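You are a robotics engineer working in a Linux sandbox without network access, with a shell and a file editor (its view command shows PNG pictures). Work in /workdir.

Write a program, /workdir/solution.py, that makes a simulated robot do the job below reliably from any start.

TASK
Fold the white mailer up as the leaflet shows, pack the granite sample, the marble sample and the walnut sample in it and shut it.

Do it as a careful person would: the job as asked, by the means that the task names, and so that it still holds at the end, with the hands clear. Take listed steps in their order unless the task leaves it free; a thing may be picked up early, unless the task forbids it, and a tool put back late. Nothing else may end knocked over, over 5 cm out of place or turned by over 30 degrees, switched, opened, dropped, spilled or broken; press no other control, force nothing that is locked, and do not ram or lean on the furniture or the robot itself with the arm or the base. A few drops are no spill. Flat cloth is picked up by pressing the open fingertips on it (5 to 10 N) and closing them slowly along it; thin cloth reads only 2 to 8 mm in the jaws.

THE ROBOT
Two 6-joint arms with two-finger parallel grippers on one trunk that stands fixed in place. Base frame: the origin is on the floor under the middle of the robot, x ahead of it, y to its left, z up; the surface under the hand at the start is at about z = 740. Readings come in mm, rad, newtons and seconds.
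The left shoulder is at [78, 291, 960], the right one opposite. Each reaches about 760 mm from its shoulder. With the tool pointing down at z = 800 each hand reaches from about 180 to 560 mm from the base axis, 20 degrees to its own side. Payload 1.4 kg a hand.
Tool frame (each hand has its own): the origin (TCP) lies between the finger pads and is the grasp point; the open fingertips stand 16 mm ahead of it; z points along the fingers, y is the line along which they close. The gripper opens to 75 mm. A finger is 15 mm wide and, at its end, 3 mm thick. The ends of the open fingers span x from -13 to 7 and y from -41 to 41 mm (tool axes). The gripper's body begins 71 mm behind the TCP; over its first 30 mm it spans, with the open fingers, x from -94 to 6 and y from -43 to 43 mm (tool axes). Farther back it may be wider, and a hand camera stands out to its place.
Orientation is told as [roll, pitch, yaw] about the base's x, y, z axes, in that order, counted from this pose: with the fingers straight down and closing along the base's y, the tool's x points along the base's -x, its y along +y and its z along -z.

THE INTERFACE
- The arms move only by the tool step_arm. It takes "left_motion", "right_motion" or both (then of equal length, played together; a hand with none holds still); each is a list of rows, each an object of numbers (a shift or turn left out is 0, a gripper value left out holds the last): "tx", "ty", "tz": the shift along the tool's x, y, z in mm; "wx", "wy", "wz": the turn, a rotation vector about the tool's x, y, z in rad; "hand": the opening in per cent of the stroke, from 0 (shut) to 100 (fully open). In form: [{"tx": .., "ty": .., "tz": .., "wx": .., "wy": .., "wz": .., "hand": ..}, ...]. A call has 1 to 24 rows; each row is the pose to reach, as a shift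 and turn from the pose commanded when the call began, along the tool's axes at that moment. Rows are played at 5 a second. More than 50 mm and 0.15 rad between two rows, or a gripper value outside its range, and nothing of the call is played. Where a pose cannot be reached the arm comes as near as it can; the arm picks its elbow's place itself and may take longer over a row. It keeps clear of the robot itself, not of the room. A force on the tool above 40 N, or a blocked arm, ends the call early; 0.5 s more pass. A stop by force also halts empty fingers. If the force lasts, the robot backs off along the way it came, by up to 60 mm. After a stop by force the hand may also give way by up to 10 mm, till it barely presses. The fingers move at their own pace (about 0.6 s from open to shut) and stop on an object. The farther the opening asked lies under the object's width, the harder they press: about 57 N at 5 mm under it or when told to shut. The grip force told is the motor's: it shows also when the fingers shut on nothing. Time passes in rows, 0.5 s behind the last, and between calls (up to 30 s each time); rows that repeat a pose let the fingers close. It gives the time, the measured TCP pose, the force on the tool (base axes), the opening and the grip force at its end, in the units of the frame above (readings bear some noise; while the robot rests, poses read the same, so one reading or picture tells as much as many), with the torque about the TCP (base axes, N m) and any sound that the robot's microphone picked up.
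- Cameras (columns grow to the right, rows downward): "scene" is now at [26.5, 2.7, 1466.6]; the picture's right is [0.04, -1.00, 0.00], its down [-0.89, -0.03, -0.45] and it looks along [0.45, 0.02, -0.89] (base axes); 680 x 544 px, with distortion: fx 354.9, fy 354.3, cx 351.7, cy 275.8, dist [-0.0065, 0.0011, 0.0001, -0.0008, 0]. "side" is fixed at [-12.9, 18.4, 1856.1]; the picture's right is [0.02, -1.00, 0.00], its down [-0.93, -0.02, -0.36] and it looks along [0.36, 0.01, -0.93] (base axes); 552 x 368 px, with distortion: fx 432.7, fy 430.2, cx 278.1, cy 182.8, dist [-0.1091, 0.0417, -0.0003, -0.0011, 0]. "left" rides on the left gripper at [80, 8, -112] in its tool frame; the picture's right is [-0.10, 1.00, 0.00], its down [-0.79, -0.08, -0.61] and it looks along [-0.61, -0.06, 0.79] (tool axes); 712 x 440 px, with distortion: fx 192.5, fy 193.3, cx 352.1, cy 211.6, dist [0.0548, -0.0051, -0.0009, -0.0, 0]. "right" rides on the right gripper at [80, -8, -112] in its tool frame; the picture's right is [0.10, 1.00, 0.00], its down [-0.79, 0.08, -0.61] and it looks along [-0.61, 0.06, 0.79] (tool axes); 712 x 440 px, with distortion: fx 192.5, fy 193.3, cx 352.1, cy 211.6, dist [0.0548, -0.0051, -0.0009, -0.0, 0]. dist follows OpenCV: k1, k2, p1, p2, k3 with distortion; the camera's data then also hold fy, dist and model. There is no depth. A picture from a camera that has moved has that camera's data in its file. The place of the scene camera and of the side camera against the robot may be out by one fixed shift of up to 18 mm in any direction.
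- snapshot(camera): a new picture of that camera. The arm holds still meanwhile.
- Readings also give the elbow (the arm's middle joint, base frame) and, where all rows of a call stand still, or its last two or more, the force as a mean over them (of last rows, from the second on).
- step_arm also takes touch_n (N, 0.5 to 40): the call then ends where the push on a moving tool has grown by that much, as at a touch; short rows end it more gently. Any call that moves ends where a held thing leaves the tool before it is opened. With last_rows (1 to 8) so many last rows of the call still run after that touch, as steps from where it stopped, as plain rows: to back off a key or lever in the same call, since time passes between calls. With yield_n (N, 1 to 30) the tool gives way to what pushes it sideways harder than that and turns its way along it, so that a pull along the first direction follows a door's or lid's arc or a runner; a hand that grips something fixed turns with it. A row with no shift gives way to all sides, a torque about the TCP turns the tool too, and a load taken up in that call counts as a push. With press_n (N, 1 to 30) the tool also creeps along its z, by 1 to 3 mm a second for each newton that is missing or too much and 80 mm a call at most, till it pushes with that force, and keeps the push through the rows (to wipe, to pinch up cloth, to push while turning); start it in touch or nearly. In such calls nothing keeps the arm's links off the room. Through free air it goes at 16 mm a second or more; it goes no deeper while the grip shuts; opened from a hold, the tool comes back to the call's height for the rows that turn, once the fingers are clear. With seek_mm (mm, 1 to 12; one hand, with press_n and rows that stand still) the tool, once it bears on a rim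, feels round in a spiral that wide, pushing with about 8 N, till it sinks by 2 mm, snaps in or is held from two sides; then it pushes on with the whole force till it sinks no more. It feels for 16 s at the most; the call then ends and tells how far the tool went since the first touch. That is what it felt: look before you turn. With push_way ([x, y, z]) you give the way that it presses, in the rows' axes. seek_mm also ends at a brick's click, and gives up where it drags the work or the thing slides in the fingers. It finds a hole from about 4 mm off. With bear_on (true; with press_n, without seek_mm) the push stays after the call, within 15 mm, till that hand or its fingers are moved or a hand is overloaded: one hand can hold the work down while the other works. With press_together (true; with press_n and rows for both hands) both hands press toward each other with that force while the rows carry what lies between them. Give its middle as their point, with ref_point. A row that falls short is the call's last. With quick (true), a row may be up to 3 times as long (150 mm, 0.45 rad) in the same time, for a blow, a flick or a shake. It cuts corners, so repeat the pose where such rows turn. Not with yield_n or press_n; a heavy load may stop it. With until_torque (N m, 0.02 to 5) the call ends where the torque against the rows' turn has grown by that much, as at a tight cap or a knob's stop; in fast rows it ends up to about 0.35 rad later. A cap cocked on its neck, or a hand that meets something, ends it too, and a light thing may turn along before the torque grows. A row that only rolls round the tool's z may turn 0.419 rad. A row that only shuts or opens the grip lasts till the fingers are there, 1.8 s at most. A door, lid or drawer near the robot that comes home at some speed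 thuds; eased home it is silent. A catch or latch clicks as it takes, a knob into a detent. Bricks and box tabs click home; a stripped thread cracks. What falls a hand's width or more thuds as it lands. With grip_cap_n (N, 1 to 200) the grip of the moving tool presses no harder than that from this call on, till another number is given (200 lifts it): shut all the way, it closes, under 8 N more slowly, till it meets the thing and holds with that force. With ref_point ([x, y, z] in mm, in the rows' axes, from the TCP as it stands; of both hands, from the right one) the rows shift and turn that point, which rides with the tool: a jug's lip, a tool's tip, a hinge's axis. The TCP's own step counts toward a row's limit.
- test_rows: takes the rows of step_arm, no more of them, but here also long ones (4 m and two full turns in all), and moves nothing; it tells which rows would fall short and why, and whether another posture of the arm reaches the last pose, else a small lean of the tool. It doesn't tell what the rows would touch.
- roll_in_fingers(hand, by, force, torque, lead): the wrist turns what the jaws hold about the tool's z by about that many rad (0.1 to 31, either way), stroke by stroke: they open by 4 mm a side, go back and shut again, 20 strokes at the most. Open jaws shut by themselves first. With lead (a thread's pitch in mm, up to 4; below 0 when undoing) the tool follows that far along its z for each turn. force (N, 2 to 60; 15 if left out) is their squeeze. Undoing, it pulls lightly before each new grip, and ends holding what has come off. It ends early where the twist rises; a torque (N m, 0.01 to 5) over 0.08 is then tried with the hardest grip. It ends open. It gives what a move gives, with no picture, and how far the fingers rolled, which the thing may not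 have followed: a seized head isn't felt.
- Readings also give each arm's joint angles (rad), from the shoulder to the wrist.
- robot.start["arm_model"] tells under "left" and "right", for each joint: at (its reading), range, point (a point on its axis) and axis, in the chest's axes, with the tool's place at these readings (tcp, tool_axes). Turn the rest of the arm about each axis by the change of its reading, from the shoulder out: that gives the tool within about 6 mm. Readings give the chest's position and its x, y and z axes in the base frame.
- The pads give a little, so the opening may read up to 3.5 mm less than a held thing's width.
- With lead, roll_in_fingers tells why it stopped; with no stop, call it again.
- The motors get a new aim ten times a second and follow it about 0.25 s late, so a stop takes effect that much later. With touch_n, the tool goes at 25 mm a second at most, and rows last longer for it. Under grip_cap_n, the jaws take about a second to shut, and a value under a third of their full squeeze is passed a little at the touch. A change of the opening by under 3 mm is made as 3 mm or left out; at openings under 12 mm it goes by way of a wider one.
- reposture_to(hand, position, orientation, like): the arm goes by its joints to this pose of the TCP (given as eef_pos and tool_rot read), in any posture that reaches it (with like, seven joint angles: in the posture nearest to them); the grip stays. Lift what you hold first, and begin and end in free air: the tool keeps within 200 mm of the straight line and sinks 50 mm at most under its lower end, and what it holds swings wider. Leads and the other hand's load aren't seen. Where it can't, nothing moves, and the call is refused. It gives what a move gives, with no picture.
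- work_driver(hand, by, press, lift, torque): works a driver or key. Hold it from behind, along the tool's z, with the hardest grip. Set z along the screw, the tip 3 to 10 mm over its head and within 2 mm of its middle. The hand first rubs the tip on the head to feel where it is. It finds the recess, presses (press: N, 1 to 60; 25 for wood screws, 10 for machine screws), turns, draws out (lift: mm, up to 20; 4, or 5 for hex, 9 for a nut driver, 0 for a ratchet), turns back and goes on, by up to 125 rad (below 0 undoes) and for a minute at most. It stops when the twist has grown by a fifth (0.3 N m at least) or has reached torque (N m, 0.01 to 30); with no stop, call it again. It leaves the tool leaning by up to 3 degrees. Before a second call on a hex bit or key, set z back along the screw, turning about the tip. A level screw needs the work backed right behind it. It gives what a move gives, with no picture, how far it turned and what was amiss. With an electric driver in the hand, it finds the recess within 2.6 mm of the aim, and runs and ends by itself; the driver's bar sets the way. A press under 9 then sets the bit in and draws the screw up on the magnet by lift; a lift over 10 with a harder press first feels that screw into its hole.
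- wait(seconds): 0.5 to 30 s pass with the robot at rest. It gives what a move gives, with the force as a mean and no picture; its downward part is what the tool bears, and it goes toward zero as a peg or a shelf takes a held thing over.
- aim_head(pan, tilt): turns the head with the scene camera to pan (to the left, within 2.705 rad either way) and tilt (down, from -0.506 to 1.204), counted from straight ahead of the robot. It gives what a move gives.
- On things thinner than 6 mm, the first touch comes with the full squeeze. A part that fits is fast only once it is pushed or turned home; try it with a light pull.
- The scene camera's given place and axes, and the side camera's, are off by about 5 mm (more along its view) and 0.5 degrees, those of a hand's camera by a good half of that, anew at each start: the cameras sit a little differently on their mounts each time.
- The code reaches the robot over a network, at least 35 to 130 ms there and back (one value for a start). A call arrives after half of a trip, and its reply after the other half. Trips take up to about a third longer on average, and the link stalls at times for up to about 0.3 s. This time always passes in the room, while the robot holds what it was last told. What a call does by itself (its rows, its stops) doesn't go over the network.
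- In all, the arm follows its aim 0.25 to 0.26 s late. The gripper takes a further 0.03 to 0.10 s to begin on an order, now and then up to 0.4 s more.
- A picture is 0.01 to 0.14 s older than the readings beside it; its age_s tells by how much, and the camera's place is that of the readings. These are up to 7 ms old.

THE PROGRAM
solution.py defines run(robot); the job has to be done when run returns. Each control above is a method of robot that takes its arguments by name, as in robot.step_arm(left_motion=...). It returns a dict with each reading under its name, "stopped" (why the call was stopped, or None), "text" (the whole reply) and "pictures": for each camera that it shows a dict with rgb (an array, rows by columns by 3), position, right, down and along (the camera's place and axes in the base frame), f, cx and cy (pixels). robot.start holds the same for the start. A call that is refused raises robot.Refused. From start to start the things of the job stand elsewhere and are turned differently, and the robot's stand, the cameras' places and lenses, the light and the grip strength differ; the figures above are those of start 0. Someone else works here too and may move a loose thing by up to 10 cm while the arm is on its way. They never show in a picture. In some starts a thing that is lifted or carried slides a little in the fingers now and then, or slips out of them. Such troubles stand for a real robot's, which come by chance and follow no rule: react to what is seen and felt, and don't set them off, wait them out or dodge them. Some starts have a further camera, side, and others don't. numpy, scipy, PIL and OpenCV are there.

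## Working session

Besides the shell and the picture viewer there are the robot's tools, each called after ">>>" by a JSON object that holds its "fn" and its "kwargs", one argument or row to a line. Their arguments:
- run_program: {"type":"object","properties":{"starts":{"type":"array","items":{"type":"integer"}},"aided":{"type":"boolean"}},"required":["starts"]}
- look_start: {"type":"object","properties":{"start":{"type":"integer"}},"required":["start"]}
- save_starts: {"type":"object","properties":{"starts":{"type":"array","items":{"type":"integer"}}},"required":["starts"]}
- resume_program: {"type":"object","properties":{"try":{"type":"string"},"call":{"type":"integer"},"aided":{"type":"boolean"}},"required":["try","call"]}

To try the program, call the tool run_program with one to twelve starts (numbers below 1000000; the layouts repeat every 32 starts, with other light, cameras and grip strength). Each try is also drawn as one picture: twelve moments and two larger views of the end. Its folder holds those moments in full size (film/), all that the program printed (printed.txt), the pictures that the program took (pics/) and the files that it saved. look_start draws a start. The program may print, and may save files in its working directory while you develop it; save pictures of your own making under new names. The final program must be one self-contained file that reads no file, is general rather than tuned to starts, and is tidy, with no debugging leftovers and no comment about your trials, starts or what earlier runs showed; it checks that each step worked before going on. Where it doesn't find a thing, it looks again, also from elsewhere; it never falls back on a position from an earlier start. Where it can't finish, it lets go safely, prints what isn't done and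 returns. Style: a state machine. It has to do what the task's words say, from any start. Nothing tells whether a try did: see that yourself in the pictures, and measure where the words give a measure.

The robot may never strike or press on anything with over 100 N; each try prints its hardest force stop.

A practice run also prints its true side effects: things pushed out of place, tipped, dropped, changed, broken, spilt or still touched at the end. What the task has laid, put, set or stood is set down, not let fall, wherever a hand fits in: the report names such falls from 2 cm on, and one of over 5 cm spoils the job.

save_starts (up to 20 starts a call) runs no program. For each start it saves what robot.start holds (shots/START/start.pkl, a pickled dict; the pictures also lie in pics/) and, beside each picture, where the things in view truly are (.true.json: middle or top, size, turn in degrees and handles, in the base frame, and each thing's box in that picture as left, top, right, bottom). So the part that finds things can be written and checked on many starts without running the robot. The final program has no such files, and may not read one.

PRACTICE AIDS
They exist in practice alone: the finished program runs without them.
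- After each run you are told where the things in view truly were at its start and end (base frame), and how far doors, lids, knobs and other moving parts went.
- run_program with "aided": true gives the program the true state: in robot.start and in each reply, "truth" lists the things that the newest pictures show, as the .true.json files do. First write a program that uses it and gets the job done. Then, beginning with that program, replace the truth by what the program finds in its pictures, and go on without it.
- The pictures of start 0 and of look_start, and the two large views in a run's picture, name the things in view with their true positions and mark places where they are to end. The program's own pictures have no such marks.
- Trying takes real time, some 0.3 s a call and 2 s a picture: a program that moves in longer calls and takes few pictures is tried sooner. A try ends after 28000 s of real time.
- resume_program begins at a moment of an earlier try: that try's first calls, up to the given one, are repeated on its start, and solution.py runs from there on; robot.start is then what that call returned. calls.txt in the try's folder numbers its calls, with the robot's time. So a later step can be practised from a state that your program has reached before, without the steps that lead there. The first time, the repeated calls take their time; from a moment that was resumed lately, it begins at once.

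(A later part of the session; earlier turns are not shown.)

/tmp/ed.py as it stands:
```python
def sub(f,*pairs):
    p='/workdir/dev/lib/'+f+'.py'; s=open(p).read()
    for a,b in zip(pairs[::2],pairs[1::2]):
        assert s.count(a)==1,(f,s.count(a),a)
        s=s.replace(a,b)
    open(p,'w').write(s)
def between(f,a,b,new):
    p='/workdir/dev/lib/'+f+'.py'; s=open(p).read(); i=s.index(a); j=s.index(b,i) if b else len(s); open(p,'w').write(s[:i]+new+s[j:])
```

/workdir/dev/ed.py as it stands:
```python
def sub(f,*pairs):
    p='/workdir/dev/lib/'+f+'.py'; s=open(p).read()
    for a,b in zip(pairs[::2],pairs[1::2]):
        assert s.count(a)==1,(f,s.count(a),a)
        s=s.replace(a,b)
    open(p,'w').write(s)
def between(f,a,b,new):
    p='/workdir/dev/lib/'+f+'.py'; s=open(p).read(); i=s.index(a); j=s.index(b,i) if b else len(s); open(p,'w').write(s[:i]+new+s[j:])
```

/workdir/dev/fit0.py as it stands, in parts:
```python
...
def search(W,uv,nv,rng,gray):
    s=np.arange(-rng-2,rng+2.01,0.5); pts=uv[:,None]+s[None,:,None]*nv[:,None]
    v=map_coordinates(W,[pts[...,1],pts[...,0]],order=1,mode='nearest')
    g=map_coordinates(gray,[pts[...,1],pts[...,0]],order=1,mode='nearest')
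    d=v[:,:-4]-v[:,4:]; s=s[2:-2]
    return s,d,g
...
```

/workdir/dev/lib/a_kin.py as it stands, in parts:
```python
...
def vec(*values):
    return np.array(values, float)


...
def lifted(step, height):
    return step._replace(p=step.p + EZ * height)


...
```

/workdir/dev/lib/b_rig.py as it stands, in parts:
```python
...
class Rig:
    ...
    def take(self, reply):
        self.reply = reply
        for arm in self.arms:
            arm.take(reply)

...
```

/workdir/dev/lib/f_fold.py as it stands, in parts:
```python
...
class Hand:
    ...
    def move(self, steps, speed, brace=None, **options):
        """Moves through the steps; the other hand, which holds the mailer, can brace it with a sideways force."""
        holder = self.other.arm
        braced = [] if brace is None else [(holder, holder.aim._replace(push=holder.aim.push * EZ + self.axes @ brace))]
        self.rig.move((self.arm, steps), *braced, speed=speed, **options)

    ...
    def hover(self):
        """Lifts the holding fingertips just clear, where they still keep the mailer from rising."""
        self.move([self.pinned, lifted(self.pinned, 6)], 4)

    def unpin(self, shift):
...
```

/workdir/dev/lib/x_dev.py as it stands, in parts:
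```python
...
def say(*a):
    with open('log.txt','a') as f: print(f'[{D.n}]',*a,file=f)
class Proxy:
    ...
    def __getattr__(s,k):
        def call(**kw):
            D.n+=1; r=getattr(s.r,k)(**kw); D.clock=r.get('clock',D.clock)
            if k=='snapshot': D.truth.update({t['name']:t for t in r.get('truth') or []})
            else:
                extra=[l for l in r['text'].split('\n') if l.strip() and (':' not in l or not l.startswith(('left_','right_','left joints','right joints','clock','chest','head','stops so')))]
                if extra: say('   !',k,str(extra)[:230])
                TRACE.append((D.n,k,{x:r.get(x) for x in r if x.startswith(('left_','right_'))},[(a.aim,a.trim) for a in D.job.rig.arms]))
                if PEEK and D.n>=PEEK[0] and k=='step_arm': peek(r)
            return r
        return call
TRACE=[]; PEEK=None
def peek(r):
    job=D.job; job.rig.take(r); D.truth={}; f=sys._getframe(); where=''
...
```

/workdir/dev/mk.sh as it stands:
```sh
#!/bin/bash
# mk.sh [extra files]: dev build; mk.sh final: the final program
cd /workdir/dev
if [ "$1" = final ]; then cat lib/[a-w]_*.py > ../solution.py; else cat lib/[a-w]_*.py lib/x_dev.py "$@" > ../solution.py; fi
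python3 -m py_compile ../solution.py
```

```bash
cd /workdir/dev; python3 - <<'EOF'
from ed import *
sub('f_fold','''        """Lifts the holding fingertips just clear, where they still keep the mailer from rising."""
        self.move([self.pinned, lifted(self.pinned, 6)], 4)
''','''        """Lifts the holding fingertips just clear and makes room; they still keep the mailer from rising."""
        before, self.pinned = self.pinned, self.pinned._replace(p=self.pinned.p + self.axes @ (14, -4, 0))
        self.move([before, lifted(before, 6), lifted(self.pinned, 6)], 4)
''')
sub('x_dev','''                if PEEK and''','''                if MARGIN and k=='step_arm': margin(s.r,r)
                if PEEK and''','''TRACE=[]; PEEK=None
''','''TRACE=[]; PEEK=None; MARGIN=False; LOW={}
def margin(robot,r):
    rig=D.job.rig; rig.take(r); a,b=rig.arms; d=b.read[0]-a.read[0]
    if np.linalg.norm(d)>300: return
    f=sys._getframe(); where=''
    while f:
        if f.f_code.co_name not in('margin','call','play','move','swing','<listcomp>','settle') and not where: where=f'{f.f_code.co_name}:{f.f_lineno}'
        f=f.f_back
    D.n+=1; t=robot.test_rows(left_motion=[dict(zip(('tx','ty','tz'),map(float,a.read[1].T@vec(0,-k,0)))) for k in range(3,25,3)])['text']
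    m=re.search(r'row (\\d+)[^;]*other arm',t)
    if m: say('   MARGIN',where,3*int(m[1])-3)
''')
EOF
echo "MARGIN=True" > /tmp/m.py; python3 off.py 382 -10 -90 | tail -4; ./mk.sh /tmp/m.py
```

```text
left side : links=20
right side : links=20
rows 2734 calls 274
```

>>> {"fn": "run_program", "kwargs": {
  "starts": [37,41,50,51,48,38,47,52],
  "aided": true
}}

```text
start 37: the program ran to its end; ended at 1194 s after 864 calls; force stops 1, the hardest at 40 N; side effects: none; picture: runs/073_start37/film.png
truly, at the start (base frame, mm): white mailer middle [419.0, -163.0, 741.0], turned -22.0 degrees; granite sample middle [514.0, 308.0, 749.0], turned -160.0 degrees; white mailer inside top [420.0, -160.0, 743.0], turned -22.0 degrees; marble sample middle [412.0, 296.0, 749.0], turned 75.0 degrees; walnut sample middle [399.0, -427.0, 749.0], turned -93.0 degrees; white mailer left outer wall middle [289.0, -111.0, 741.0], turned to 0.0 degrees (shut 90.0, open 0.0); white mailer left wall top middle [257.0, -97.0, 741.0], turned to 0.0 degrees (shut 90.0, open 0.0); white mailer left front ear middle [261.0, -198.0, 741.0], turned to -0.0 degrees (shut 90.0, open 0.0); white mailer left inner wall middle [225.0, -85.0, 741.0], turned to 0.0 degrees (shut 90.0, open 0.0); white mailer left back ear middle [330.0, -28.0, 741.0], turned to 0.0 degrees (shut 90.0, open 0.0); white mailer front wall middle [384.0, -249.0, 741.0], turned to 0.0 degrees (shut 90.0, open 0.0); white mailer left lid wing middle [377.0, 54.0, 741.0], turned to 0.0 degrees (shut 90.0, open 0.0); white mailer back wall middle [454.0, -77.0, 741.0], turned to -0.0 degrees (shut 90.0, open 0.0); white mailer lid middle [488.0, 8.0, 741.0], turned to -0.0 degrees (shut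 90.0, open 0.0); white mailer right outer wall middle [548.0, -216.0, 741.0], turned to 0.0 degrees (shut 90.0, open 0.0); white mailer right front ear middle [507.0, -298.0, 741.0], turned to -0.0 degrees (shut 90.0, open 0.0)
truly, at the end (base frame, mm): white mailer middle [375.0, -20.0, 742.0], turned -89.0 degrees; granite sample middle [377.0, 30.0, 752.0], turned -92.0 degrees; white mailer inside top [379.0, -20.0, 743.0], turned -89.0 degrees; marble sample middle [379.0, -20.0, 752.0], turned 90.0 degrees; walnut sample middle [382.0, -73.0, 752.0], turned -88.0 degrees; white mailer right wall top middle [376.0, -125.0, 804.0], turned to 92.5 degrees (shut 90.0, open 0.0); white mailer left wall top middle [374.0, 85.0, 804.0], turned to 94.9 degrees (shut 90.0, open 0.0); white mailer right outer wall middle [376.0, -128.0, 773.0], turned to 89.6 degrees (shut 90.0, open 0.0); white mailer left outer wall middle [374.0, 89.0, 773.0], turned to 89.6 degrees (shut 90.0, open 0.0); white mailer right back ear middle [410.0, -124.0, 771.0], turned to 89.6 degrees (shut 90.0, open 0.0); white mailer left back ear middle [408.0, 86.0, 771.0], turned to 89.6 degrees (shut 90.0, open 0.0); white mailer right inner wall middle [376.0, -121.0, 773.0], turned to 86.9 degrees (shut 90.0, open 0.0); white mailer right lid wing middle [376.0, -114.0, 779.0], turned to 95.8 degrees (shut 90.0, open 0.0); white mailer left inner wall middle [374.0, 82.0, 773.0], turned to 84.9 degrees (shut 90.0, open 0.0); white mailer right front ear middle [342.0, -125.0, 772.0], turned to 89.5 degrees (shut 90.0, open 0.0); white mailer left lid wing middle [375.0, 74.0, 779.0], turned to 97.3 degrees (shut 90.0, open 0.0)
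truly, parts that move: white mailer left outer wall turns from 90 (shut) to 0 (open) degrees: 0 at the start, -0.1 to 90.5 on the way, 89.6 at the end; white mailer left wall top turns from 90 (shut) to 0 (open) degrees: 0 at the start, 0 to 99.1 on the way, 94.9 at the end; white mailer left front ear turns from 90 (shut) to 0 (open) degrees: -0 at the start, -72.1 to 157.7 on the way, 89.5 at the end; white mailer left inner wall turns from 90 (shut) to 0 (open) degrees: 0 at the start, -1.3 to 110.2 on the way, 84.9 at the end; white mailer left back ear turns from 90 (shut) to 0 (open) degrees: 0 at the start, -47.8 to 161.3 on the way, 89.6 at the end; white mailer front wall turns from 90 (shut) to 0 (open) degrees: 0 at the start, 0 to 159.1 on the way, 89.3 at the end; white mailer left lid wing turns from 90 (shut) to 0 (open) degrees: 0 at the start, 0 to 164.3 on the way, 97.3 at the end; white mailer back wall turns from 90 (shut) to 0 (open) degrees: -0 at the start, -0 to 153.1 on the way, 91.1 at the end
end None {'bring mailer': 1}

start 41: the program ran to its end; ended at 621 s after 509 calls; force stops 0; side effects: none; picture: runs/073_start41/film.png
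truly, at the start (base frame, mm): white mailer middle [471.0, -16.0, 741.0], turned -133.0 degrees; granite sample middle [417.0, 221.0, 749.0], turned 30.0 degrees; white mailer inside top [474.0, -19.0, 743.0], turned -133.0 degrees; marble sample middle [554.0, 263.0, 749.0], turned -104.0 degrees; walnut sample middle [708.0, -349.0, 749.0], turned 85.0 degrees; white mailer right front ear middle [314.0, -51.0, 741.0], turned to -0.0 degrees (shut 90.0, open 0.0); white mailer right wall top middle [353.0, -145.0, 741.0], turned to 0.0 degrees (shut 90.0, open 0.0); white mailer right outer wall middle [376.0, -119.0, 741.0], turned to 0.0 degrees (shut 90.0, open 0.0); white mailer right inner wall middle [330.0, -170.0, 741.0], turned to 0.0 degrees (shut 90.0, open 0.0); white mailer right back ear middle [449.0, -175.0, 741.0], turned to 0.0 degrees (shut 90.0, open 0.0); white mailer front wall middle [403.0, 47.0, 741.0], turned to 0.0 degrees (shut 90.0, open 0.0); white mailer back wall middle [540.0, -79.0, 741.0], turned to -0.0 degrees (shut 90.0, open 0.0); white mailer right lid wing middle [526.0, -230.0, 741.0], turned to 0.0 degrees (shut 90.0, open 0.0); white mailer lid middle [607.0, -141.0, 741.0], turned to -0.0 degrees (shut 90.0, open 0.0); white mailer left front ear middle [493.0, 144.0, 741.0], turned to -0.0 degrees (shut 90.0, open 0.0); white mailer left outer wall middle [566.0, 87.0, 741.0], turned to 0.0 degrees (shut 90.0, open 0.0)
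truly, at the end (base frame, mm): white mailer middle [432.0, -29.0, 741.0], turned -91.0 degrees; granite sample middle [361.0, 329.0, 749.0], turned 34.0 degrees; white mailer inside top [436.0, -29.0, 743.0], turned -91.0 degrees; marble sample middle [496.0, 325.0, 749.0], turned -97.0 degrees; walnut sample middle [708.0, -349.0, 749.0], turned 85.0 degrees; white mailer right inner wall middle [428.0, -238.0, 742.0], turned to 0.0 degrees (shut 90.0, open 0.0); white mailer left inner wall middle [436.0, 180.0, 742.0], turned to 0.0 degrees (shut 90.0, open 0.0); white mailer left wall top middle [436.0, 146.0, 742.0], turned to -0.0 degrees (shut 90.0, open 0.0); white mailer right wall top middle [429.0, -204.0, 742.0], turned to -0.0 degrees (shut 90.0, open 0.0); white mailer left front ear middle [343.0, 105.0, 742.0], turned to 0.1 degrees (shut 90.0, open 0.0); white mailer left outer wall middle [435.0, 111.0, 742.0], turned to 0.0 degrees (shut 90.0, open 0.0); white mailer right outer wall middle [430.0, -169.0, 742.0], turned to 0.1 degrees (shut 90.0, open 0.0); white mailer right front ear middle [338.0, -160.0, 742.0], turned to 1.1 degrees (shut 90.0, open 0.0); white mailer right back ear middle [522.0, -163.0, 742.0], turned to 0.2 degrees (shut 90.0, open 0.0); white mailer left back ear middle [527.0, 101.0, 742.0], turned to 0.0 degrees (shut 90.0, open 0.0); white mailer front wall middle [340.0, -27.0, 742.0], turned to 0.0 degrees (shut 90.0, open 0.0)
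truly, parts that move: white mailer right front ear turns from 90 (shut) to 0 (open) degrees: -0 at the start, -0 to 1.1 on the way, 1.1 at the end; white mailer right wall top turns from 90 (shut) to 0 (open) degrees: 0 at the start, 0 to 0 on the way, -0 at the end; white mailer right outer wall turns from 90 (shut) to 0 (open) degrees: 0 at the start, 0 to 0.1 on the way, 0.1 at the end; white mailer right inner wall turns from 90 (shut) to 0 (open) degrees: 0 at the start, 0 to 0 on the way, 0 at the end; white mailer right back ear turns from 90 (shut) to 0 (open) degrees: 0 at the start, 0 to 0.2 on the way, 0.2 at the end; white mailer front wall turns from 90 (shut) to 0 (open) degrees: 0 at the start, 0 to 0.1 on the way, 0 at the end; white mailer back wall turns from 90 (shut) to 0 (open) degrees: -0 at the start, -0 to -0 on the way, 0 at the end; white mailer right lid wing turns from 90 (shut) to 0 (open) degrees: 0 at the start, 0 to 0 on the way, 0 at the end
front wall: the front wall slipped off the finger
front wall: the front wall slipped off the finger
end front wall {'clear bench': 2, 'bring mailer': 2, 'place mailer': 1, 'front wall': 4}

start 50: the program ran to its end; ended at 1208 s after 869 calls; force stops 0; side effects: none; picture: runs/073_start50/film.png
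truly, at the start (base frame, mm): white mailer middle [439.0, -138.0, 741.0], turned -33.0 degrees; granite sample middle [467.0, 395.0, 749.0], turned 167.0 degrees; white mailer inside top [442.0, -135.0, 743.0], turned -33.0 degrees; marble sample middle [477.0, 232.0, 749.0], turned -103.0 degrees; walnut sample middle [437.0, -363.0, 749.0], turned 76.0 degrees; white mailer left front ear middle [278.0, -142.0, 741.0], turned to -0.0 degrees (shut 90.0, open 0.0); white mailer left outer wall middle [323.0, -61.0, 741.0], turned to 0.0 degrees (shut 90.0, open 0.0); white mailer left wall top middle [293.0, -42.0, 741.0], turned to 0.0 degrees (shut 90.0, open 0.0); white mailer front wall middle [388.0, -216.0, 741.0], turned to 0.0 degrees (shut 90.0, open 0.0); white mailer left back ear middle [379.0, 11.0, 741.0], turned to 0.0 degrees (shut 90.0, open 0.0); white mailer left inner wall middle [265.0, -23.0, 741.0], turned to 0.0 degrees (shut 90.0, open 0.0); white mailer left lid wing middle [441.0, 83.0, 741.0], turned to 0.0 degrees (shut 90.0, open 0.0); white mailer back wall middle [491.0, -61.0, 741.0], turned to -0.0 degrees (shut 90.0, open 0.0); white mailer right front ear middle [500.0, -288.0, 741.0], turned to -0.0 degrees (shut 90.0, open 0.0); white mailer lid middle [541.0, 16.0, 741.0], turned to -0.0 degrees (shut 90.0, open 0.0); white mailer right outer wall middle [556.0, -215.0, 741.0], turned to 0.0 degrees (shut 90.0, open 0.0)
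truly, at the end (base frame, mm): white mailer middle [406.0, -14.0, 742.0], turned -90.0 degrees; granite sample middle [409.0, 35.0, 752.0], turned 90.0 degrees; white mailer inside top [410.0, -14.0, 743.0], turned -90.0 degrees; walnut sample middle [411.0, -68.0, 752.0], turned 89.0 degrees; white mailer right wall top middle [405.0, -120.0, 805.0], turned to 84.8 degrees (shut 90.0, open 0.0); white mailer left wall top middle [406.0, 91.0, 804.0], turned to 94.9 degrees (shut 90.0, open 0.0); white mailer right outer wall middle [405.0, -123.0, 773.0], turned to 89.6 degrees (shut 90.0, open 0.0); white mailer right inner wall middle [405.0, -116.0, 774.0], turned to 94.5 degrees (shut 90.0, open 0.0); white mailer right lid wing middle [406.0, -110.0, 779.0], turned to 93.2 degrees (shut 90.0, open 0.0); white mailer left outer wall middle [406.0, 94.0, 773.0], turned to 89.6 degrees (shut 90.0, open 0.0); white mailer right front ear middle [371.0, -119.0, 772.0], turned to 89.5 degrees (shut 90.0, open 0.0); white mailer left inner wall middle [406.0, 87.0, 773.0], turned to 85.3 degrees (shut 90.0, open 0.0); white mailer left back ear middle [439.0, 91.0, 771.0], turned to 89.6 degrees (shut 90.0, open 0.0); white mailer left front ear middle [372.0, 91.0, 772.0], turned to 89.5 degrees (shut 90.0, open 0.0); white mailer left lid wing middle [407.0, 80.0, 779.0], turned to 96.3 degrees (shut 90.0, open 0.0); white mailer lid middle [406.0, -14.0, 802.0], turned to 91.4 degrees (shut 90.0, open 0.0)
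truly, parts that move: white mailer left front ear turns from 90 (shut) to 0 (open) degrees: -0 at the start, -74.9 to 157.5 on the way, 89.5 at the end; white mailer left outer wall turns from 90 (shut) to 0 (open) degrees: 0 at the start, -0.1 to 90.4 on the way, 89.6 at the end; white mailer left wall top turns from 90 (shut) to 0 (open) degrees: 0 at the start, 0 to 98.7 on the way, 94.9 at the end; white mailer front wall turns from 90 (shut) to 0 (open) degrees: 0 at the start, 0 to 160 on the way, 89.6 at the end; white mailer left back ear turns from 90 (shut) to 0 (open) degrees: 0 at the start, -48.1 to 159.3 on the way, 89.6 at the end; white mailer left inner wall turns from 90 (shut) to 0 (open) degrees: 0 at the start, 0 to 109.7 on the way, 85.3 at the end; white mailer left lid wing turns from 90 (shut) to 0 (open) degrees: 0 at the start, 0 to 163.6 on the way, 96.3 at the end; white mailer back wall turns from 90 (shut) to 0 (open) degrees: -0 at the start, -0 to 153.2 on the way, 90.8 at the end
end None {'bring mailer': 1, 'place mailer': 1}

start 51: the program ran to its end; ended at 428 s after 328 calls; force stops 0; side effects: none; picture: runs/073_start51/film.png
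truly, at the start (base frame, mm): white mailer middle [343.0, 57.0, 741.0], turned -143.0 degrees; granite sample middle [216.0, 379.0, 749.0], turned -100.0 degrees; white mailer inside top [346.0, 54.0, 743.0], turned -143.0 degrees; marble sample middle [444.0, 483.0, 749.0], turned 45.0 degrees; walnut sample middle [451.0, -370.0, 749.0], turned 14.0 degrees; white mailer right outer wall middle [231.0, -27.0, 741.0], turned to 0.0 degrees (shut 90.0, open 0.0); white mailer right back ear middle [293.0, -96.0, 741.0], turned to 0.0 degrees (shut 90.0, open 0.0); white mailer right wall top middle [204.0, -48.0, 741.0], turned to 0.0 degrees (shut 90.0, open 0.0); white mailer right inner wall middle [176.0, -68.0, 741.0], turned to 0.0 degrees (shut 90.0, open 0.0); white mailer back wall middle [399.0, -17.0, 741.0], turned to -0.0 degrees (shut 90.0, open 0.0); white mailer right front ear middle [182.0, 51.0, 741.0], turned to -0.0 degrees (shut 90.0, open 0.0); white mailer left front ear middle [394.0, 210.0, 741.0], turned to -0.0 degrees (shut 90.0, open 0.0); white mailer right lid wing middle [358.0, -163.0, 741.0], turned to 0.0 degrees (shut 90.0, open 0.0); white mailer front wall middle [288.0, 131.0, 741.0], turned to 0.0 degrees (shut 90.0, open 0.0); white mailer lid middle [454.0, -90.0, 741.0], turned to -0.0 degrees (shut 90.0, open 0.0); white mailer left outer wall middle [455.0, 141.0, 741.0], turned to 0.0 degrees (shut 90.0, open 0.0)
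truly, at the end (base frame, mm): white mailer middle [363.0, -17.0, 742.0], turned -93.0 degrees; granite sample middle [216.0, 379.0, 749.0], turned -100.0 degrees; white mailer inside top [367.0, -18.0, 743.0], turned -93.0 degrees; marble sample middle [444.0, 483.0, 749.0], turned 45.0 degrees; walnut sample middle [451.0, -370.0, 749.0], turned 14.0 degrees; white mailer right inner wall middle [351.0, -226.0, 742.0], turned to 0.0 degrees (shut 90.0, open 0.0); white mailer left inner wall middle [374.0, 191.0, 742.0], turned to 0.0 degrees (shut 90.0, open 0.0); white mailer right wall top middle [353.0, -192.0, 742.0], turned to -0.0 degrees (shut 90.0, open 0.0); white mailer left wall top middle [372.0, 157.0, 742.0], turned to -0.0 degrees (shut 90.0, open 0.0); white mailer right outer wall middle [355.0, -157.0, 742.0], turned to 0.0 degrees (shut 90.0, open 0.0); white mailer left outer wall middle [370.0, 122.0, 742.0], turned to 0.0 degrees (shut 90.0, open 0.0); white mailer left front ear middle [278.0, 120.0, 742.0], turned to 0.0 degrees (shut 90.0, open 0.0); white mailer right front ear middle [264.0, -144.0, 742.0], turned to 0.0 degrees (shut 90.0, open 0.0); white mailer right back ear middle [447.0, -155.0, 742.0], turned to 0.0 degrees (shut 90.0, open 0.0); white mailer left back ear middle [462.0, 110.0, 742.0], turned to 0.0 degrees (shut 90.0, open 0.0); white mailer right lid wing middle [541.0, -148.0, 742.0], turned to 0.0 degrees (shut 90.0, open 0.0)
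truly, parts that move: white mailer right outer wall turns from 90 (shut) to 0 (open) degrees: 0 at the start, 0 to 0.1 on the way, 0 at the end; white mailer right back ear turns from 90 (shut) to 0 (open) degrees: 0 at the start, 0 to 0 on the way, 0 at the end; white mailer right wall top turns from 90 (shut) to 0 (open) degrees: 0 at the start, -0.1 to 0 on the way, -0 at the end; white mailer right inner wall turns from 90 (shut) to 0 (open) degrees: 0 at the start, 0 to 0.1 on the way, 0 at the end; white mailer back wall turns from 90 (shut) to 0 (open) degrees: -0 at the start, -0 to -0 on the way, -0 at the end; white mailer right front ear turns from 90 (shut) to 0 (open) degrees: -0 at the start, -0 to -0 on the way, 0 at the end; white mailer left front ear turns from 90 (shut) to 0 (open) degrees: -0 at the start, -0 to -0 on the way, 0 at the end; white mailer right lid wing turns from 90 (shut) to 0 (open) degrees: 0 at the start, 0 to 0 on the way, 0 at the end
end place mailer {'bring mailer': 8, 'place mailer': 9}

start 48: the program ran to its end; ended at 1248 s after 900 calls; force stops 0; side effects: none; picture: runs/073_start48/film.png
truly, at the start (base frame, mm): white mailer middle [426.0, -60.0, 741.0], turned -108.0 degrees; granite sample middle [290.0, 143.0, 749.0], turned 13.0 degrees; white mailer inside top [429.0, -62.0, 743.0], turned -108.0 degrees; marble sample middle [380.0, 266.0, 749.0], turned 170.0 degrees; walnut sample middle [384.0, -410.0, 749.0], turned 93.0 degrees; white mailer right wall top middle [372.0, -227.0, 741.0], turned to 0.0 degrees (shut 90.0, open 0.0); white mailer right outer wall middle [382.0, -194.0, 741.0], turned to 0.0 degrees (shut 90.0, open 0.0); white mailer right inner wall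 middle [361.0, -259.0, 741.0], turned to 0.0 degrees (shut 90.0, open 0.0); white mailer right front ear middle [297.0, -158.0, 741.0], turned to -0.0 degrees (shut 90.0, open 0.0); white mailer left front ear middle [379.0, 94.0, 741.0], turned to -0.0 degrees (shut 90.0, open 0.0); white mailer right back ear middle [472.0, -215.0, 741.0], turned to 0.0 degrees (shut 90.0, open 0.0); white mailer front wall middle [337.0, -32.0, 741.0], turned to 0.0 degrees (shut 90.0, open 0.0); white mailer left outer wall middle [469.0, 73.0, 741.0], turned to 0.0 degrees (shut 90.0, open 0.0); white mailer left wall top middle [480.0, 106.0, 741.0], turned to 0.0 degrees (shut 90.0, open 0.0); white mailer left inner wall middle [490.0, 138.0, 741.0], turned to 0.0 degrees (shut 90.0, open 0.0); white mailer back wall middle [514.0, -89.0, 741.0], turned to -0.0 degrees (shut 90.0, open 0.0)
truly, at the end (base frame, mm): white mailer middle [400.0, -16.0, 741.0], turned -89.0 degrees; granite sample middle [405.0, 34.0, 752.0], turned 89.0 degrees; white mailer inside top [404.0, -16.0, 743.0], turned -89.0 degrees; walnut sample middle [407.0, -67.0, 752.0], turned 90.0 degrees; white mailer right wall top middle [402.0, -122.0, 804.0], turned to 92.8 degrees (shut 90.0, open 0.0); white mailer left wall top middle [399.0, 89.0, 804.0], turned to 93.4 degrees (shut 90.0, open 0.0); white mailer right outer wall middle [402.0, -125.0, 773.0], turned to 89.6 degrees (shut 90.0, open 0.0); white mailer left outer wall middle [399.0, 92.0, 773.0], turned to 89.6 degrees (shut 90.0, open 0.0); white mailer right front ear middle [367.0, -122.0, 772.0], turned to 89.5 degrees (shut 90.0, open 0.0); white mailer right inner wall middle [402.0, -118.0, 773.0], turned to 86.5 degrees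 (shut 90.0, open 0.0); white mailer right lid wing middle [402.0, -111.0, 779.0], turned to 95.0 degrees (shut 90.0, open 0.0); white mailer left inner wall middle [399.0, 85.0, 773.0], turned to 85.9 degrees (shut 90.0, open 0.0); white mailer left back ear middle [432.0, 89.0, 771.0], turned to 89.6 degrees (shut 90.0, open 0.0); white mailer left front ear middle [365.0, 88.0, 772.0], turned to 89.5 degrees (shut 90.0, open 0.0); white mailer left lid wing middle [400.0, 79.0, 779.0], turned to 95.1 degrees (shut 90.0, open 0.0); white mailer lid middle [401.0, -16.0, 802.0], turned to 91.3 degrees (shut 90.0, open 0.0)
truly, parts that move: white mailer right wall top turns from 90 (shut) to 0 (open) degrees: 0 at the start, -0.1 to 99 on the way, 92.8 at the end; white mailer right outer wall turns from 90 (shut) to 0 (open) degrees: 0 at the start, 0 to 90.4 on the way, 89.6 at the end; white mailer right inner wall turns from 90 (shut) to 0 (open) degrees: 0 at the start, 0 to 109.6 on the way, 86.5 at the end; white mailer right front ear turns from 90 (shut) to 0 (open) degrees: -0 at the start, -74.3 to 157.1 on the way, 89.5 at the end; white mailer left front ear turns from 90 (shut) to 0 (open) degrees: -0 at the start, -74.3 to 157.4 on the way, 89.5 at the end; white mailer right back ear turns from 90 (shut) to 0 (open) degrees: 0 at the start, -45.9 to 159.8 on the way, 89.7 at the end; white mailer front wall turns from 90 (shut) to 0 (open) degrees: 0 at the start, 0 to 159.8 on the way, 89.4 at the end; white mailer left outer wall turns from 90 (shut) to 0 (open) degrees: 0 at the start, -0.1 to 90.5 on the way, 89.6 at the end
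end None {'find samples': 1, 'clear bench': 2, 'place mailer': 3}

start 38: the program ran to its end; ended at 366 s after 296 calls; force stops 0; side effects: none; picture: runs/073_start38/film.png
truly, at the start (base frame, mm): white mailer middle [453.0, -138.0, 741.0], turned 2.0 degrees; granite sample middle [389.0, 235.0, 749.0], turned -35.0 degrees; white mailer inside top [452.0, -134.0, 743.0], turned 2.0 degrees; marble sample middle [637.0, 264.0, 749.0], turned 43.0 degrees; walnut sample middle [572.0, -373.0, 749.0], turned -27.0 degrees; white mailer left front ear middle [324.0, -235.0, 741.0], turned to -0.0 degrees (shut 90.0, open 0.0); white mailer left lid wing middle [324.0, 42.0, 741.0], turned to 0.0 degrees (shut 90.0, open 0.0); white mailer left outer wall middle [313.0, -144.0, 741.0], turned to -0.0 degrees (shut 90.0, open 0.0); white mailer front wall middle [457.0, -231.0, 741.0], turned to 0.0 degrees (shut 90.0, open 0.0); white mailer left wall top middle [278.0, -145.0, 741.0], turned to -0.0 degrees (shut 90.0, open 0.0); white mailer tuck flap middle [441.0, 134.0, 741.0], turned to -0.0 degrees (shut 90.0, open 0.0); white mailer left inner wall middle [244.0, -147.0, 741.0], turned to -0.0 degrees (shut 90.0, open 0.0); white mailer lid middle [445.0, 46.0, 741.0], turned to -0.0 degrees (shut 90.0, open 0.0); white mailer left back ear middle [316.0, -52.0, 741.0], turned to 0.0 degrees (shut 90.0, open 0.0); white mailer back wall middle [449.0, -45.0, 741.0], turned to -0.0 degrees (shut 90.0, open 0.0); white mailer right front ear middle [589.0, -224.0, 741.0], turned to -0.0 degrees (shut 90.0, open 0.0)
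truly, at the end (base frame, mm): white mailer middle [369.0, -16.0, 742.0], turned -87.0 degrees; granite sample middle [393.0, 340.0, 749.0], turned -24.0 degrees; white mailer inside top [373.0, -16.0, 743.0], turned -87.0 degrees; marble sample middle [637.0, 264.0, 749.0], turned 43.0 degrees; walnut sample middle [572.0, -373.0, 749.0], turned -27.0 degrees; white mailer left inner wall middle [357.0, 193.0, 742.0], turned to 0.0 degrees (shut 90.0, open 0.0); white mailer right inner wall middle [381.0, -225.0, 742.0], turned to 0.0 degrees (shut 90.0, open 0.0); white mailer left wall top middle [359.0, 159.0, 742.0], turned to -0.0 degrees (shut 90.0, open 0.0); white mailer right wall top middle [379.0, -190.0, 742.0], turned to -0.0 degrees (shut 90.0, open 0.0); white mailer left outer wall middle [361.0, 124.0, 742.0], turned to 0.0 degrees (shut 90.0, open 0.0); white mailer right outer wall middle [377.0, -156.0, 742.0], turned to 0.0 degrees (shut 90.0, open 0.0); white mailer right front ear middle [285.0, -153.0, 742.0], turned to 0.0 degrees (shut 90.0, open 0.0); white mailer left front ear middle [270.0, 111.0, 742.0], turned to 0.0 degrees (shut 90.0, open 0.0); white mailer left back ear middle [453.0, 121.0, 742.0], turned to 0.0 degrees (shut 90.0, open 0.0); white mailer right back ear middle [468.0, -143.0, 742.0], turned to 0.0 degrees (shut 90.0, open 0.0); white mailer left lid wing middle [548.0, 115.0, 742.0], turned to 0.0 degrees (shut 90.0, open 0.0)
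truly, parts that move: white mailer left front ear turns from 90 (shut) to 0 (open) degrees: -0 at the start, -0 to -0 on the way, 0 at the end; white mailer left lid wing turns from 90 (shut) to 0 (open) degrees: 0 at the start, 0 to 0 on the way, 0 at the end; white mailer left outer wall turns from 90 (shut) to 0 (open) degrees: -0 at the start, -0 to -0 on the way, 0 at the end; white mailer front wall turns from 90 (shut) to 0 (open) degrees: 0 at the start, 0 to 0 on the way, 0 at the end; white mailer left wall top turns from 90 (shut) to 0 (open) degrees: -0 at the start, -0 to -0 on the way, -0 at the end; white mailer tuck flap turns from 90 (shut) to 0 (open) degrees: -0 at the start, -0 to -0 on the way, 0 at the end; white mailer left inner wall turns from 90 (shut) to 0 (open) degrees: -0 at the start, -0 to -0 on the way, 0 at the end; white mailer lid turns from 90 (shut) to 0 (open) degrees: -0 at the start, -0 to -0 on the way, 0 at the end
bring mailer: the left hand can't reach [600. 128. 804.]
end place mailer {'bring mailer': 4, 'place mailer': 9}

start 47: the program ran to its end; ended at 1520 s after 1023 calls; force stops 0; side effects: none; picture: runs/073_start47/film.png
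truly, at the start (base frame, mm): white mailer middle [492.0, -156.0, 741.0], turned 136.0 degrees; granite sample middle [399.0, 293.0, 749.0], turned 178.0 degrees; white mailer inside top [489.0, -159.0, 743.0], turned 136.0 degrees; marble sample middle [516.0, 413.0, 749.0], turned -39.0 degrees; walnut sample middle [624.0, -472.0, 749.0], turned -161.0 degrees; white mailer right back ear middle [333.0, -131.0, 741.0], turned to 0.0 degrees (shut 90.0, open 0.0); white mailer back wall middle [428.0, -224.0, 741.0], turned to -0.0 degrees (shut 90.0, open 0.0); white mailer right lid wing middle [277.0, -207.0, 741.0], turned to 0.0 degrees (shut 90.0, open 0.0); white mailer right outer wall middle [391.0, -59.0, 741.0], turned to 0.0 degrees (shut 90.0, open 0.0); white mailer lid middle [364.0, -290.0, 741.0], turned to -0.0 degrees (shut 90.0, open 0.0); white mailer right wall top middle [365.0, -35.0, 741.0], turned to 0.0 degrees (shut 90.0, open 0.0); white mailer right inner wall middle [341.0, -12.0, 741.0], turned to 0.0 degrees (shut 90.0, open 0.0); white mailer tuck flap middle [304.0, -353.0, 741.0], turned to -0.0 degrees (shut 90.0, open 0.0); white mailer right front ear middle [460.0, 2.0, 741.0], turned to -0.0 degrees (shut 90.0, open 0.0); white mailer front wall middle [556.0, -89.0, 741.0], turned to 0.0 degrees (shut 90.0, open 0.0); white mailer left back ear middle [524.0, -314.0, 741.0], turned to 0.0 degrees (shut 90.0, open 0.0)
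truly, at the end (base frame, mm): white mailer middle [386.0, -32.0, 741.0], turned -92.0 degrees; granite sample middle [391.0, 19.0, 752.0], turned 89.0 degrees; white mailer inside top [390.0, -33.0, 743.0], turned -92.0 degrees; marble sample middle [387.0, -37.0, 752.0], turned -93.0 degrees; walnut sample middle [388.0, -84.0, 752.0], turned -92.0 degrees; white mailer right wall top middle [382.0, -138.0, 805.0], turned to 86.2 degrees (shut 90.0, open 0.0); white mailer left wall top middle [389.0, 73.0, 804.0], turned to 93.5 degrees (shut 90.0, open 0.0); white mailer right outer wall middle [382.0, -141.0, 773.0], turned to 89.6 degrees (shut 90.0, open 0.0); white mailer right inner wall middle [383.0, -134.0, 774.0], turned to 93.2 degrees (shut 90.0, open 0.0); white mailer right lid wing middle [383.0, -127.0, 779.0], turned to 95.3 degrees (shut 90.0, open 0.0); white mailer left outer wall middle [389.0, 76.0, 773.0], turned to 89.6 degrees (shut 90.0, open 0.0); white mailer right front ear middle [348.0, -137.0, 772.0], turned to 89.5 degrees (shut 90.0, open 0.0); white mailer left back ear middle [422.0, 71.0, 771.0], turned to 89.9 degrees (shut 90.0, open 0.0); white mailer left inner wall middle [388.0, 69.0, 773.0], turned to 85.9 degrees (shut 90.0, open 0.0); white mailer left lid wing middle [389.0, 63.0, 779.0], turned to 94.0 degrees (shut 90.0, open 0.0); white mailer left front ear middle [354.0, 73.0, 772.0], turned to 89.8 degrees (shut 90.0, open 0.0)
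truly, parts that move: white mailer right back ear turns from 90 (shut) to 0 (open) degrees: 0 at the start, -50.9 to 158.8 on the way, 89.6 at the end; white mailer back wall turns from 90 (shut) to 0 (open) degrees: -0 at the start, -0 to 153.9 on the way, 90.7 at the end; white mailer right lid wing turns from 90 (shut) to 0 (open) degrees: 0 at the start, -40.6 to 161.8 on the way, 95.3 at the end; white mailer right outer wall turns from 90 (shut) to 0 (open) degrees: 0 at the start, 0 to 90.4 on the way, 89.6 at the end; white mailer lid turns from 90 (shut) to 0 (open) degrees: -0 at the start, -21.2 to 91.5 on the way, 91.4 at the end; white mailer right wall top turns from 90 (shut) to 0 (open) degrees: 0 at the start, -0.1 to 99 on the way, 86.2 at the end; white mailer right inner wall turns from 90 (shut) to 0 (open) degrees: 0 at the start, 0 to 109.8 on the way, 93.2 at the end; white mailer tuck flap turns from 90 (shut) to 0 (open) degrees: -0 at the start, -0 to 123.4 on the way, 88.1 at the end
end None {'bring mailer': 6, 'place mailer': 3, 'pack walnut': 1, 'shut lid': 1}

start 52: the program ran to its end; ended at 1289 s after 891 calls; force stops 0; side effects: none; picture: runs/073_start52/film.png
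truly, at the start (base frame, mm): white mailer middle [479.0, -165.0, 741.0], turned -27.0 degrees; granite sample middle [508.0, 355.0, 749.0], turned -171.0 degrees; white mailer inside top [481.0, -162.0, 743.0], turned -27.0 degrees; marble sample middle [606.0, 285.0, 749.0], turned -74.0 degrees; walnut sample middle [677.0, -450.0, 749.0], turned -110.0 degrees; white mailer left lid wing middle [455.0, 55.0, 741.0], turned to 0.0 degrees (shut 90.0, open 0.0); white mailer left back ear middle [402.0, -24.0, 741.0], turned to 0.0 degrees (shut 90.0, open 0.0); white mailer left inner wall middle [292.0, -71.0, 741.0], turned to -0.0 degrees (shut 90.0, open 0.0); white mailer left wall top middle [323.0, -86.0, 741.0], turned to -0.0 degrees (shut 90.0, open 0.0); white mailer left outer wall middle [354.0, -102.0, 741.0], turned to -0.0 degrees (shut 90.0, open 0.0); white mailer lid middle [562.0, 0.0, 741.0], turned to -0.0 degrees (shut 90.0, open 0.0); white mailer back wall middle [521.0, -82.0, 741.0], turned to -0.0 degrees (shut 90.0, open 0.0); white mailer tuck flap middle [602.0, 78.0, 741.0], turned to -0.0 degrees (shut 90.0, open 0.0); white mailer left front ear middle [319.0, -187.0, 741.0], turned to -0.0 degrees (shut 90.0, open 0.0); white mailer front wall middle [437.0, -248.0, 741.0], turned to 0.0 degrees (shut 90.0, open 0.0); white mailer right front ear middle [556.0, -307.0, 741.0], turned to -0.0 degrees (shut 90.0, open 0.0)
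truly, at the end (base frame, mm): white mailer middle [382.0, -5.0, 742.0], turned -91.0 degrees; granite sample middle [384.0, 45.0, 752.0], turned -91.0 degrees; white mailer inside top [386.0, -5.0, 743.0], turned -91.0 degrees; marble sample middle [388.0, -5.0, 752.0], turned -93.0 degrees; walnut sample middle [381.0, -58.0, 752.0], turned -91.0 degrees; white mailer left wall top middle [384.0, 100.0, 804.0], turned to 94.9 degrees (shut 90.0, open 0.0); white mailer right wall top middle [379.0, -110.0, 805.0], turned to 84.6 degrees (shut 90.0, open 0.0); white mailer left outer wall middle [384.0, 103.0, 773.0], turned to 89.6 degrees (shut 90.0, open 0.0); white mailer right outer wall middle [379.0, -114.0, 773.0], turned to 89.6 degrees (shut 90.0, open 0.0); white mailer left inner wall middle [384.0, 97.0, 773.0], turned to 85.4 degrees (shut 90.0, open 0.0); white mailer left back ear middle [417.0, 99.0, 771.0], turned to 89.6 degrees (shut 90.0, open 0.0); white mailer right back ear middle [413.0, -111.0, 771.0], turned to 89.6 degrees (shut 90.0, open 0.0); white mailer right inner wall middle [380.0, -107.0, 774.0], turned to 94.7 degrees (shut 90.0, open 0.0); white mailer left lid wing middle [384.0, 90.0, 779.0], turned to 95.3 degrees (shut 90.0, open 0.0); white mailer left front ear middle [349.0, 101.0, 772.0], turned to 89.5 degrees (shut 90.0, open 0.0); white mailer right lid wing middle [380.0, -100.0, 779.0], turned to 95.7 degrees (shut 90.0, open 0.0)
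truly, parts that move: white mailer left lid wing turns from 90 (shut) to 0 (open) degrees: 0 at the start, 0 to 160.9 on the way, 95.3 at the end; white mailer left back ear turns from 90 (shut) to 0 (open) degrees: 0 at the start, -47.2 to 158.5 on the way, 89.6 at the end; white mailer left inner wall turns from 90 (shut) to 0 (open) degrees: -0 at the start, -0 to 110 on the way, 85.4 at the end; white mailer left wall top turns from 90 (shut) to 0 (open) degrees: -0 at the start, -0 to 98.2 on the way, 94.9 at the end; white mailer left outer wall turns from 90 (shut) to 0 (open) degrees: -0 at the start, -0.1 to 90.5 on the way, 89.6 at the end; white mailer lid turns from 90 (shut) to 0 (open) degrees: -0 at the start, -21.2 to 91.2 on the way, 91.2 at the end; white mailer back wall turns from 90 (shut) to 0 (open) degrees: -0 at the start, -0 to 152.9 on the way, 91 at the end; white mailer tuck flap turns from 90 (shut) to 0 (open) degrees: -0 at the start, -0 to 123.1 on the way, 88.4 at the end
end None {'bring mailer': 2, 'place mailer': 2, 'pack walnut': 1}
```

```bash
cd /workdir; grep -h MARGIN runs/073_*/log.txt | awk '{k=$3; if(!(k in m)||$4<m[k])m[k]=$4; c[k]++} END{for(k in m)print k,m[k],c[k]}' | sort; grep -v "MARGIN\|track" runs/073_start51/log.txt | cut -c1-150 | tail -42
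```

```text
engage:1074 18 5
hover:1032 21 2
lock_side:1395 12 5
lock_side:1396 9 10
lock_side:1397 21 6
press:1027 21 2
scoop:1096 12 5
square_walls:1304 21 2
withdraw:1970 0 8
[31]    = [ 336.3   62.4 -143.2]/[ 343.   57. -143.] 
[31] >>> find samples  t=43 real=39
[39]    = [ 336.2   62.6 -143.2]/[ 343.   57. -143.]  gra=[207. 385. 168.]/[216. 379. 749. 170.] mar=[439. 491. 140.]/[444. 483. 749. 135.] wal=[ 442.
[39] >>> bring mailer  t=53 real=53
[56]    = [ 301.5   37.2 -123.7]/[ 309.   32. -124.] 
[56] >>> bring mailer 1 t=83 real=86
[72]    = [ 337.8    4.5 -110.1]/[ 346.   -1. -110.] 
[72] >>> bring mailer 2 t=109 real=116
[87]    = [ 340.5    1.1 -105.3]/[ 348.   -4. -105.] 
[87] >>> bring mailer 3 t=130 real=140
[102]    = [ 342.8    0.9 -104.8]/[ 350.   -4. -105.] 
[102] >>> bring mailer 4 t=151 real=163
[117]    = [ 343.6    0.1 -105. ]/[ 351.   -5. -105.] 
[117] >>> bring mailer 5 t=171 real=184
[132]    = [ 344.5   -3.  -105.2]/[ 352.   -8. -105.] 
[132] >>> bring mailer 6 t=192 real=204
[147]    = [ 344.4   -5.6 -105.2]/[ 352.  -11. -105.] 
[147] >>> bring mailer 7 t=212 real=225
[162]    = [ 349.6  -18.7 -102.9]/[ 357.  -24. -103.] 
[162] >>> bring mailer 8 t=233 real=247
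[178]    = [371.6 -13.3 -92.9]/[379. -18. -93.] 
[178] >>> place mailer  t=259 real=272
[193]    = [372.6 -12.8 -92.7]/[380. -18. -93.] 
[193] >>> place mailer 1 t=275 real=286
[208]    = [372.3 -14.  -93.1]/[380. -19. -93.] 
[208] >>> place mailer 2 t=292 real=300
[223]    = [370.1 -15.  -93.7]/[378. -20. -94.] 
[223] >>> place mailer 3 t=309 real=315
[238]    = [368.3 -15.2 -94.1]/[376. -20. -94.] 
[238] >>> place mailer 4 t=326 real=329
[253]    = [365.4 -13.7 -93.9]/[373. -19. -94.] li=-3/0 
[253] >>> place mailer 5 t=344 real=344
[268]    = [362.7 -12.5 -94. ]/[370. -18. -94.] li=-3/0 
[268] >>> place mailer 6 t=361 real=360
[283]    = [358.6 -11.6 -93.9]/[366. -18. -94.] lt=3/-0 
[283] >>> place mailer 7 t=378 real=377
[298]    = [358.6 -11.3 -93.8]/[366. -18. -94.] lt=3/-0 
[298] >>> place mailer 8 t=395 real=395
[313]    = [355.9 -11.4 -93.5]/[364. -17. -93.] lt=3/-0 
[313] >>> place mailer 9 t=411 real=411
[328]    = [355.  -11.8 -93.4]/[363. -17. -93.] lt=4/-0 li=-3/0 
[328] STOPPED at place mailer t=428 real=431
```

```bash
cd /workdir; grep -v "MARGIN\|track" runs/073_start38/log.txt | cut -c1-150 | tail -33; echo;  grep -v "MARGIN" runs/073_start41/log.txt | cut -c1-150 | tail -20
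```

```text
[56]    = [ 460.  -136.2    2.6]/[ 453. -138.    2.]  gra=[398. 344.  68.]/[393. 340. 749.  66.] mar=[647. 270. 136.]/[637. 264. 749. 133.] wal=[ 581.
[56] >>> bring mailer  t=71 real=68
[72]    = [ 392.  -115.6  -19.8]/[ 385. -118.  -20.] 
[72] >>> bring mailer 1 t=96 real=96
[88]    = [349.3 -86.4 -33.3]/[343. -89. -34.] 
[88] >>> bring mailer 2 t=120 real=122
[98]    TROUBLE <run_path>.Trouble: the left hand can't reach [600. 128. 804.] ['slide 1576', 'move 291', 'play 312']
[113]    = [316.4 -59.  -55.4]/[310. -61. -55.] 
[113] >>> bring mailer 3 t=159 real=164
[129]    = [365.1 -16.7 -72.9]/[359. -19. -73.] 
[129] >>> bring mailer 4 t=184 real=193
[146]    = [378.8 -11.2 -83.8]/[373. -14. -84.] 
[146] >>> place mailer  t=210 real=218
[161]    = [378.7 -12.8 -84.2]/[372. -15. -84.] 
[161] >>> place mailer 1 t=226 real=234
[176]    = [380.9  -6.6 -84.9]/[375.  -9. -85.] 
[176] >>> place mailer 2 t=241 real=248
[191]    = [377.9  -7.7 -84.7]/[372. -10. -85.] 
[191] >>> place mailer 3 t=257 real=263
[206]    = [380.7  -8.2 -84.7]/[375. -11. -85.] 
[206] >>> place mailer 4 t=273 real=278
[221]    = [379.7  -9.3 -85. ]/[373. -11. -85.] 
[221] >>> place mailer 5 t=289 real=293
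[236]    = [378.5 -10.6 -85.1]/[372. -13. -85.] 
[236] >>> place mailer 6 t=304 real=308
[251]    = [378.1 -11.2 -85.6]/[372. -13. -86.] 
[251] >>> place mailer 7 t=320 real=322
[266]    = [376.6 -13.3 -86. ]/[370. -15. -86.] 
[266] >>> place mailer 8 t=335 real=337
[281]    = [375.9 -14.  -86.5]/[370. -16. -87.] 
[281] >>> place mailer 9 t=351 real=350
[296]    = [375.5 -13.6 -86.7]/[369. -16. -87.] 
[296] STOPPED at place mailer t=366 real=365

[169] >>> refine calibration  t=220 real=209
[210]    = [438.7 -23.5 -91.1]/[433. -29. -91.] 
[210] >>> front wall  t=268 real=247
[239]    TROUBLE <run_path>.Trouble: the front wall slipped off the finger []
[246]    ! step_arm ['right hand out of reach, approached as far as the arm can: row 2 (row 2: the arm would meet the other arm; short by 4.0 mm and 0
[248]    ! step_arm ['right hand out of reach, approached as far as the arm can: row 1 (row 1: the arm would meet the other arm; short by 9.0 mm and 0
[261]    = [438.5 -24.  -91.1]/[433. -29. -91.] 
[261] >>> front wall 1 t=322 real=303
[294]    TROUBLE <run_path>.Trouble: the front wall slipped off the finger []
[301]    ! step_arm ['right hand out of reach, approached as far as the arm can: row 2 (row 2: the arm would meet the other arm; short by 4.0 mm and 0
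[303]    ! step_arm ['right hand out of reach, approached as far as the arm can: row 1 (row 1: the arm would meet the other arm; short by 10.0 mm and 
[318]    = [438.2 -24.  -91.1]/[432. -29. -91.] 
[318] >>> front wall 2 t=382 real=356
[379]    = [437.9 -23.3 -91. ]/[432. -29. -91.] 
[379] >>> front wall 3 t=460 real=442
[440]    = [438.1 -23.  -90.9]/[432. -29. -91.] 
[440] >>> front wall 4 t=538 real=522
[475]    track 2 share 0.92 moved 3.0 [437.2 -25.2 -90.8]
[509]    = [438.1 -23.1 -90.9]/[432. -29. -91.] 
[509] STOPPED at front wall t=620 real=616
```

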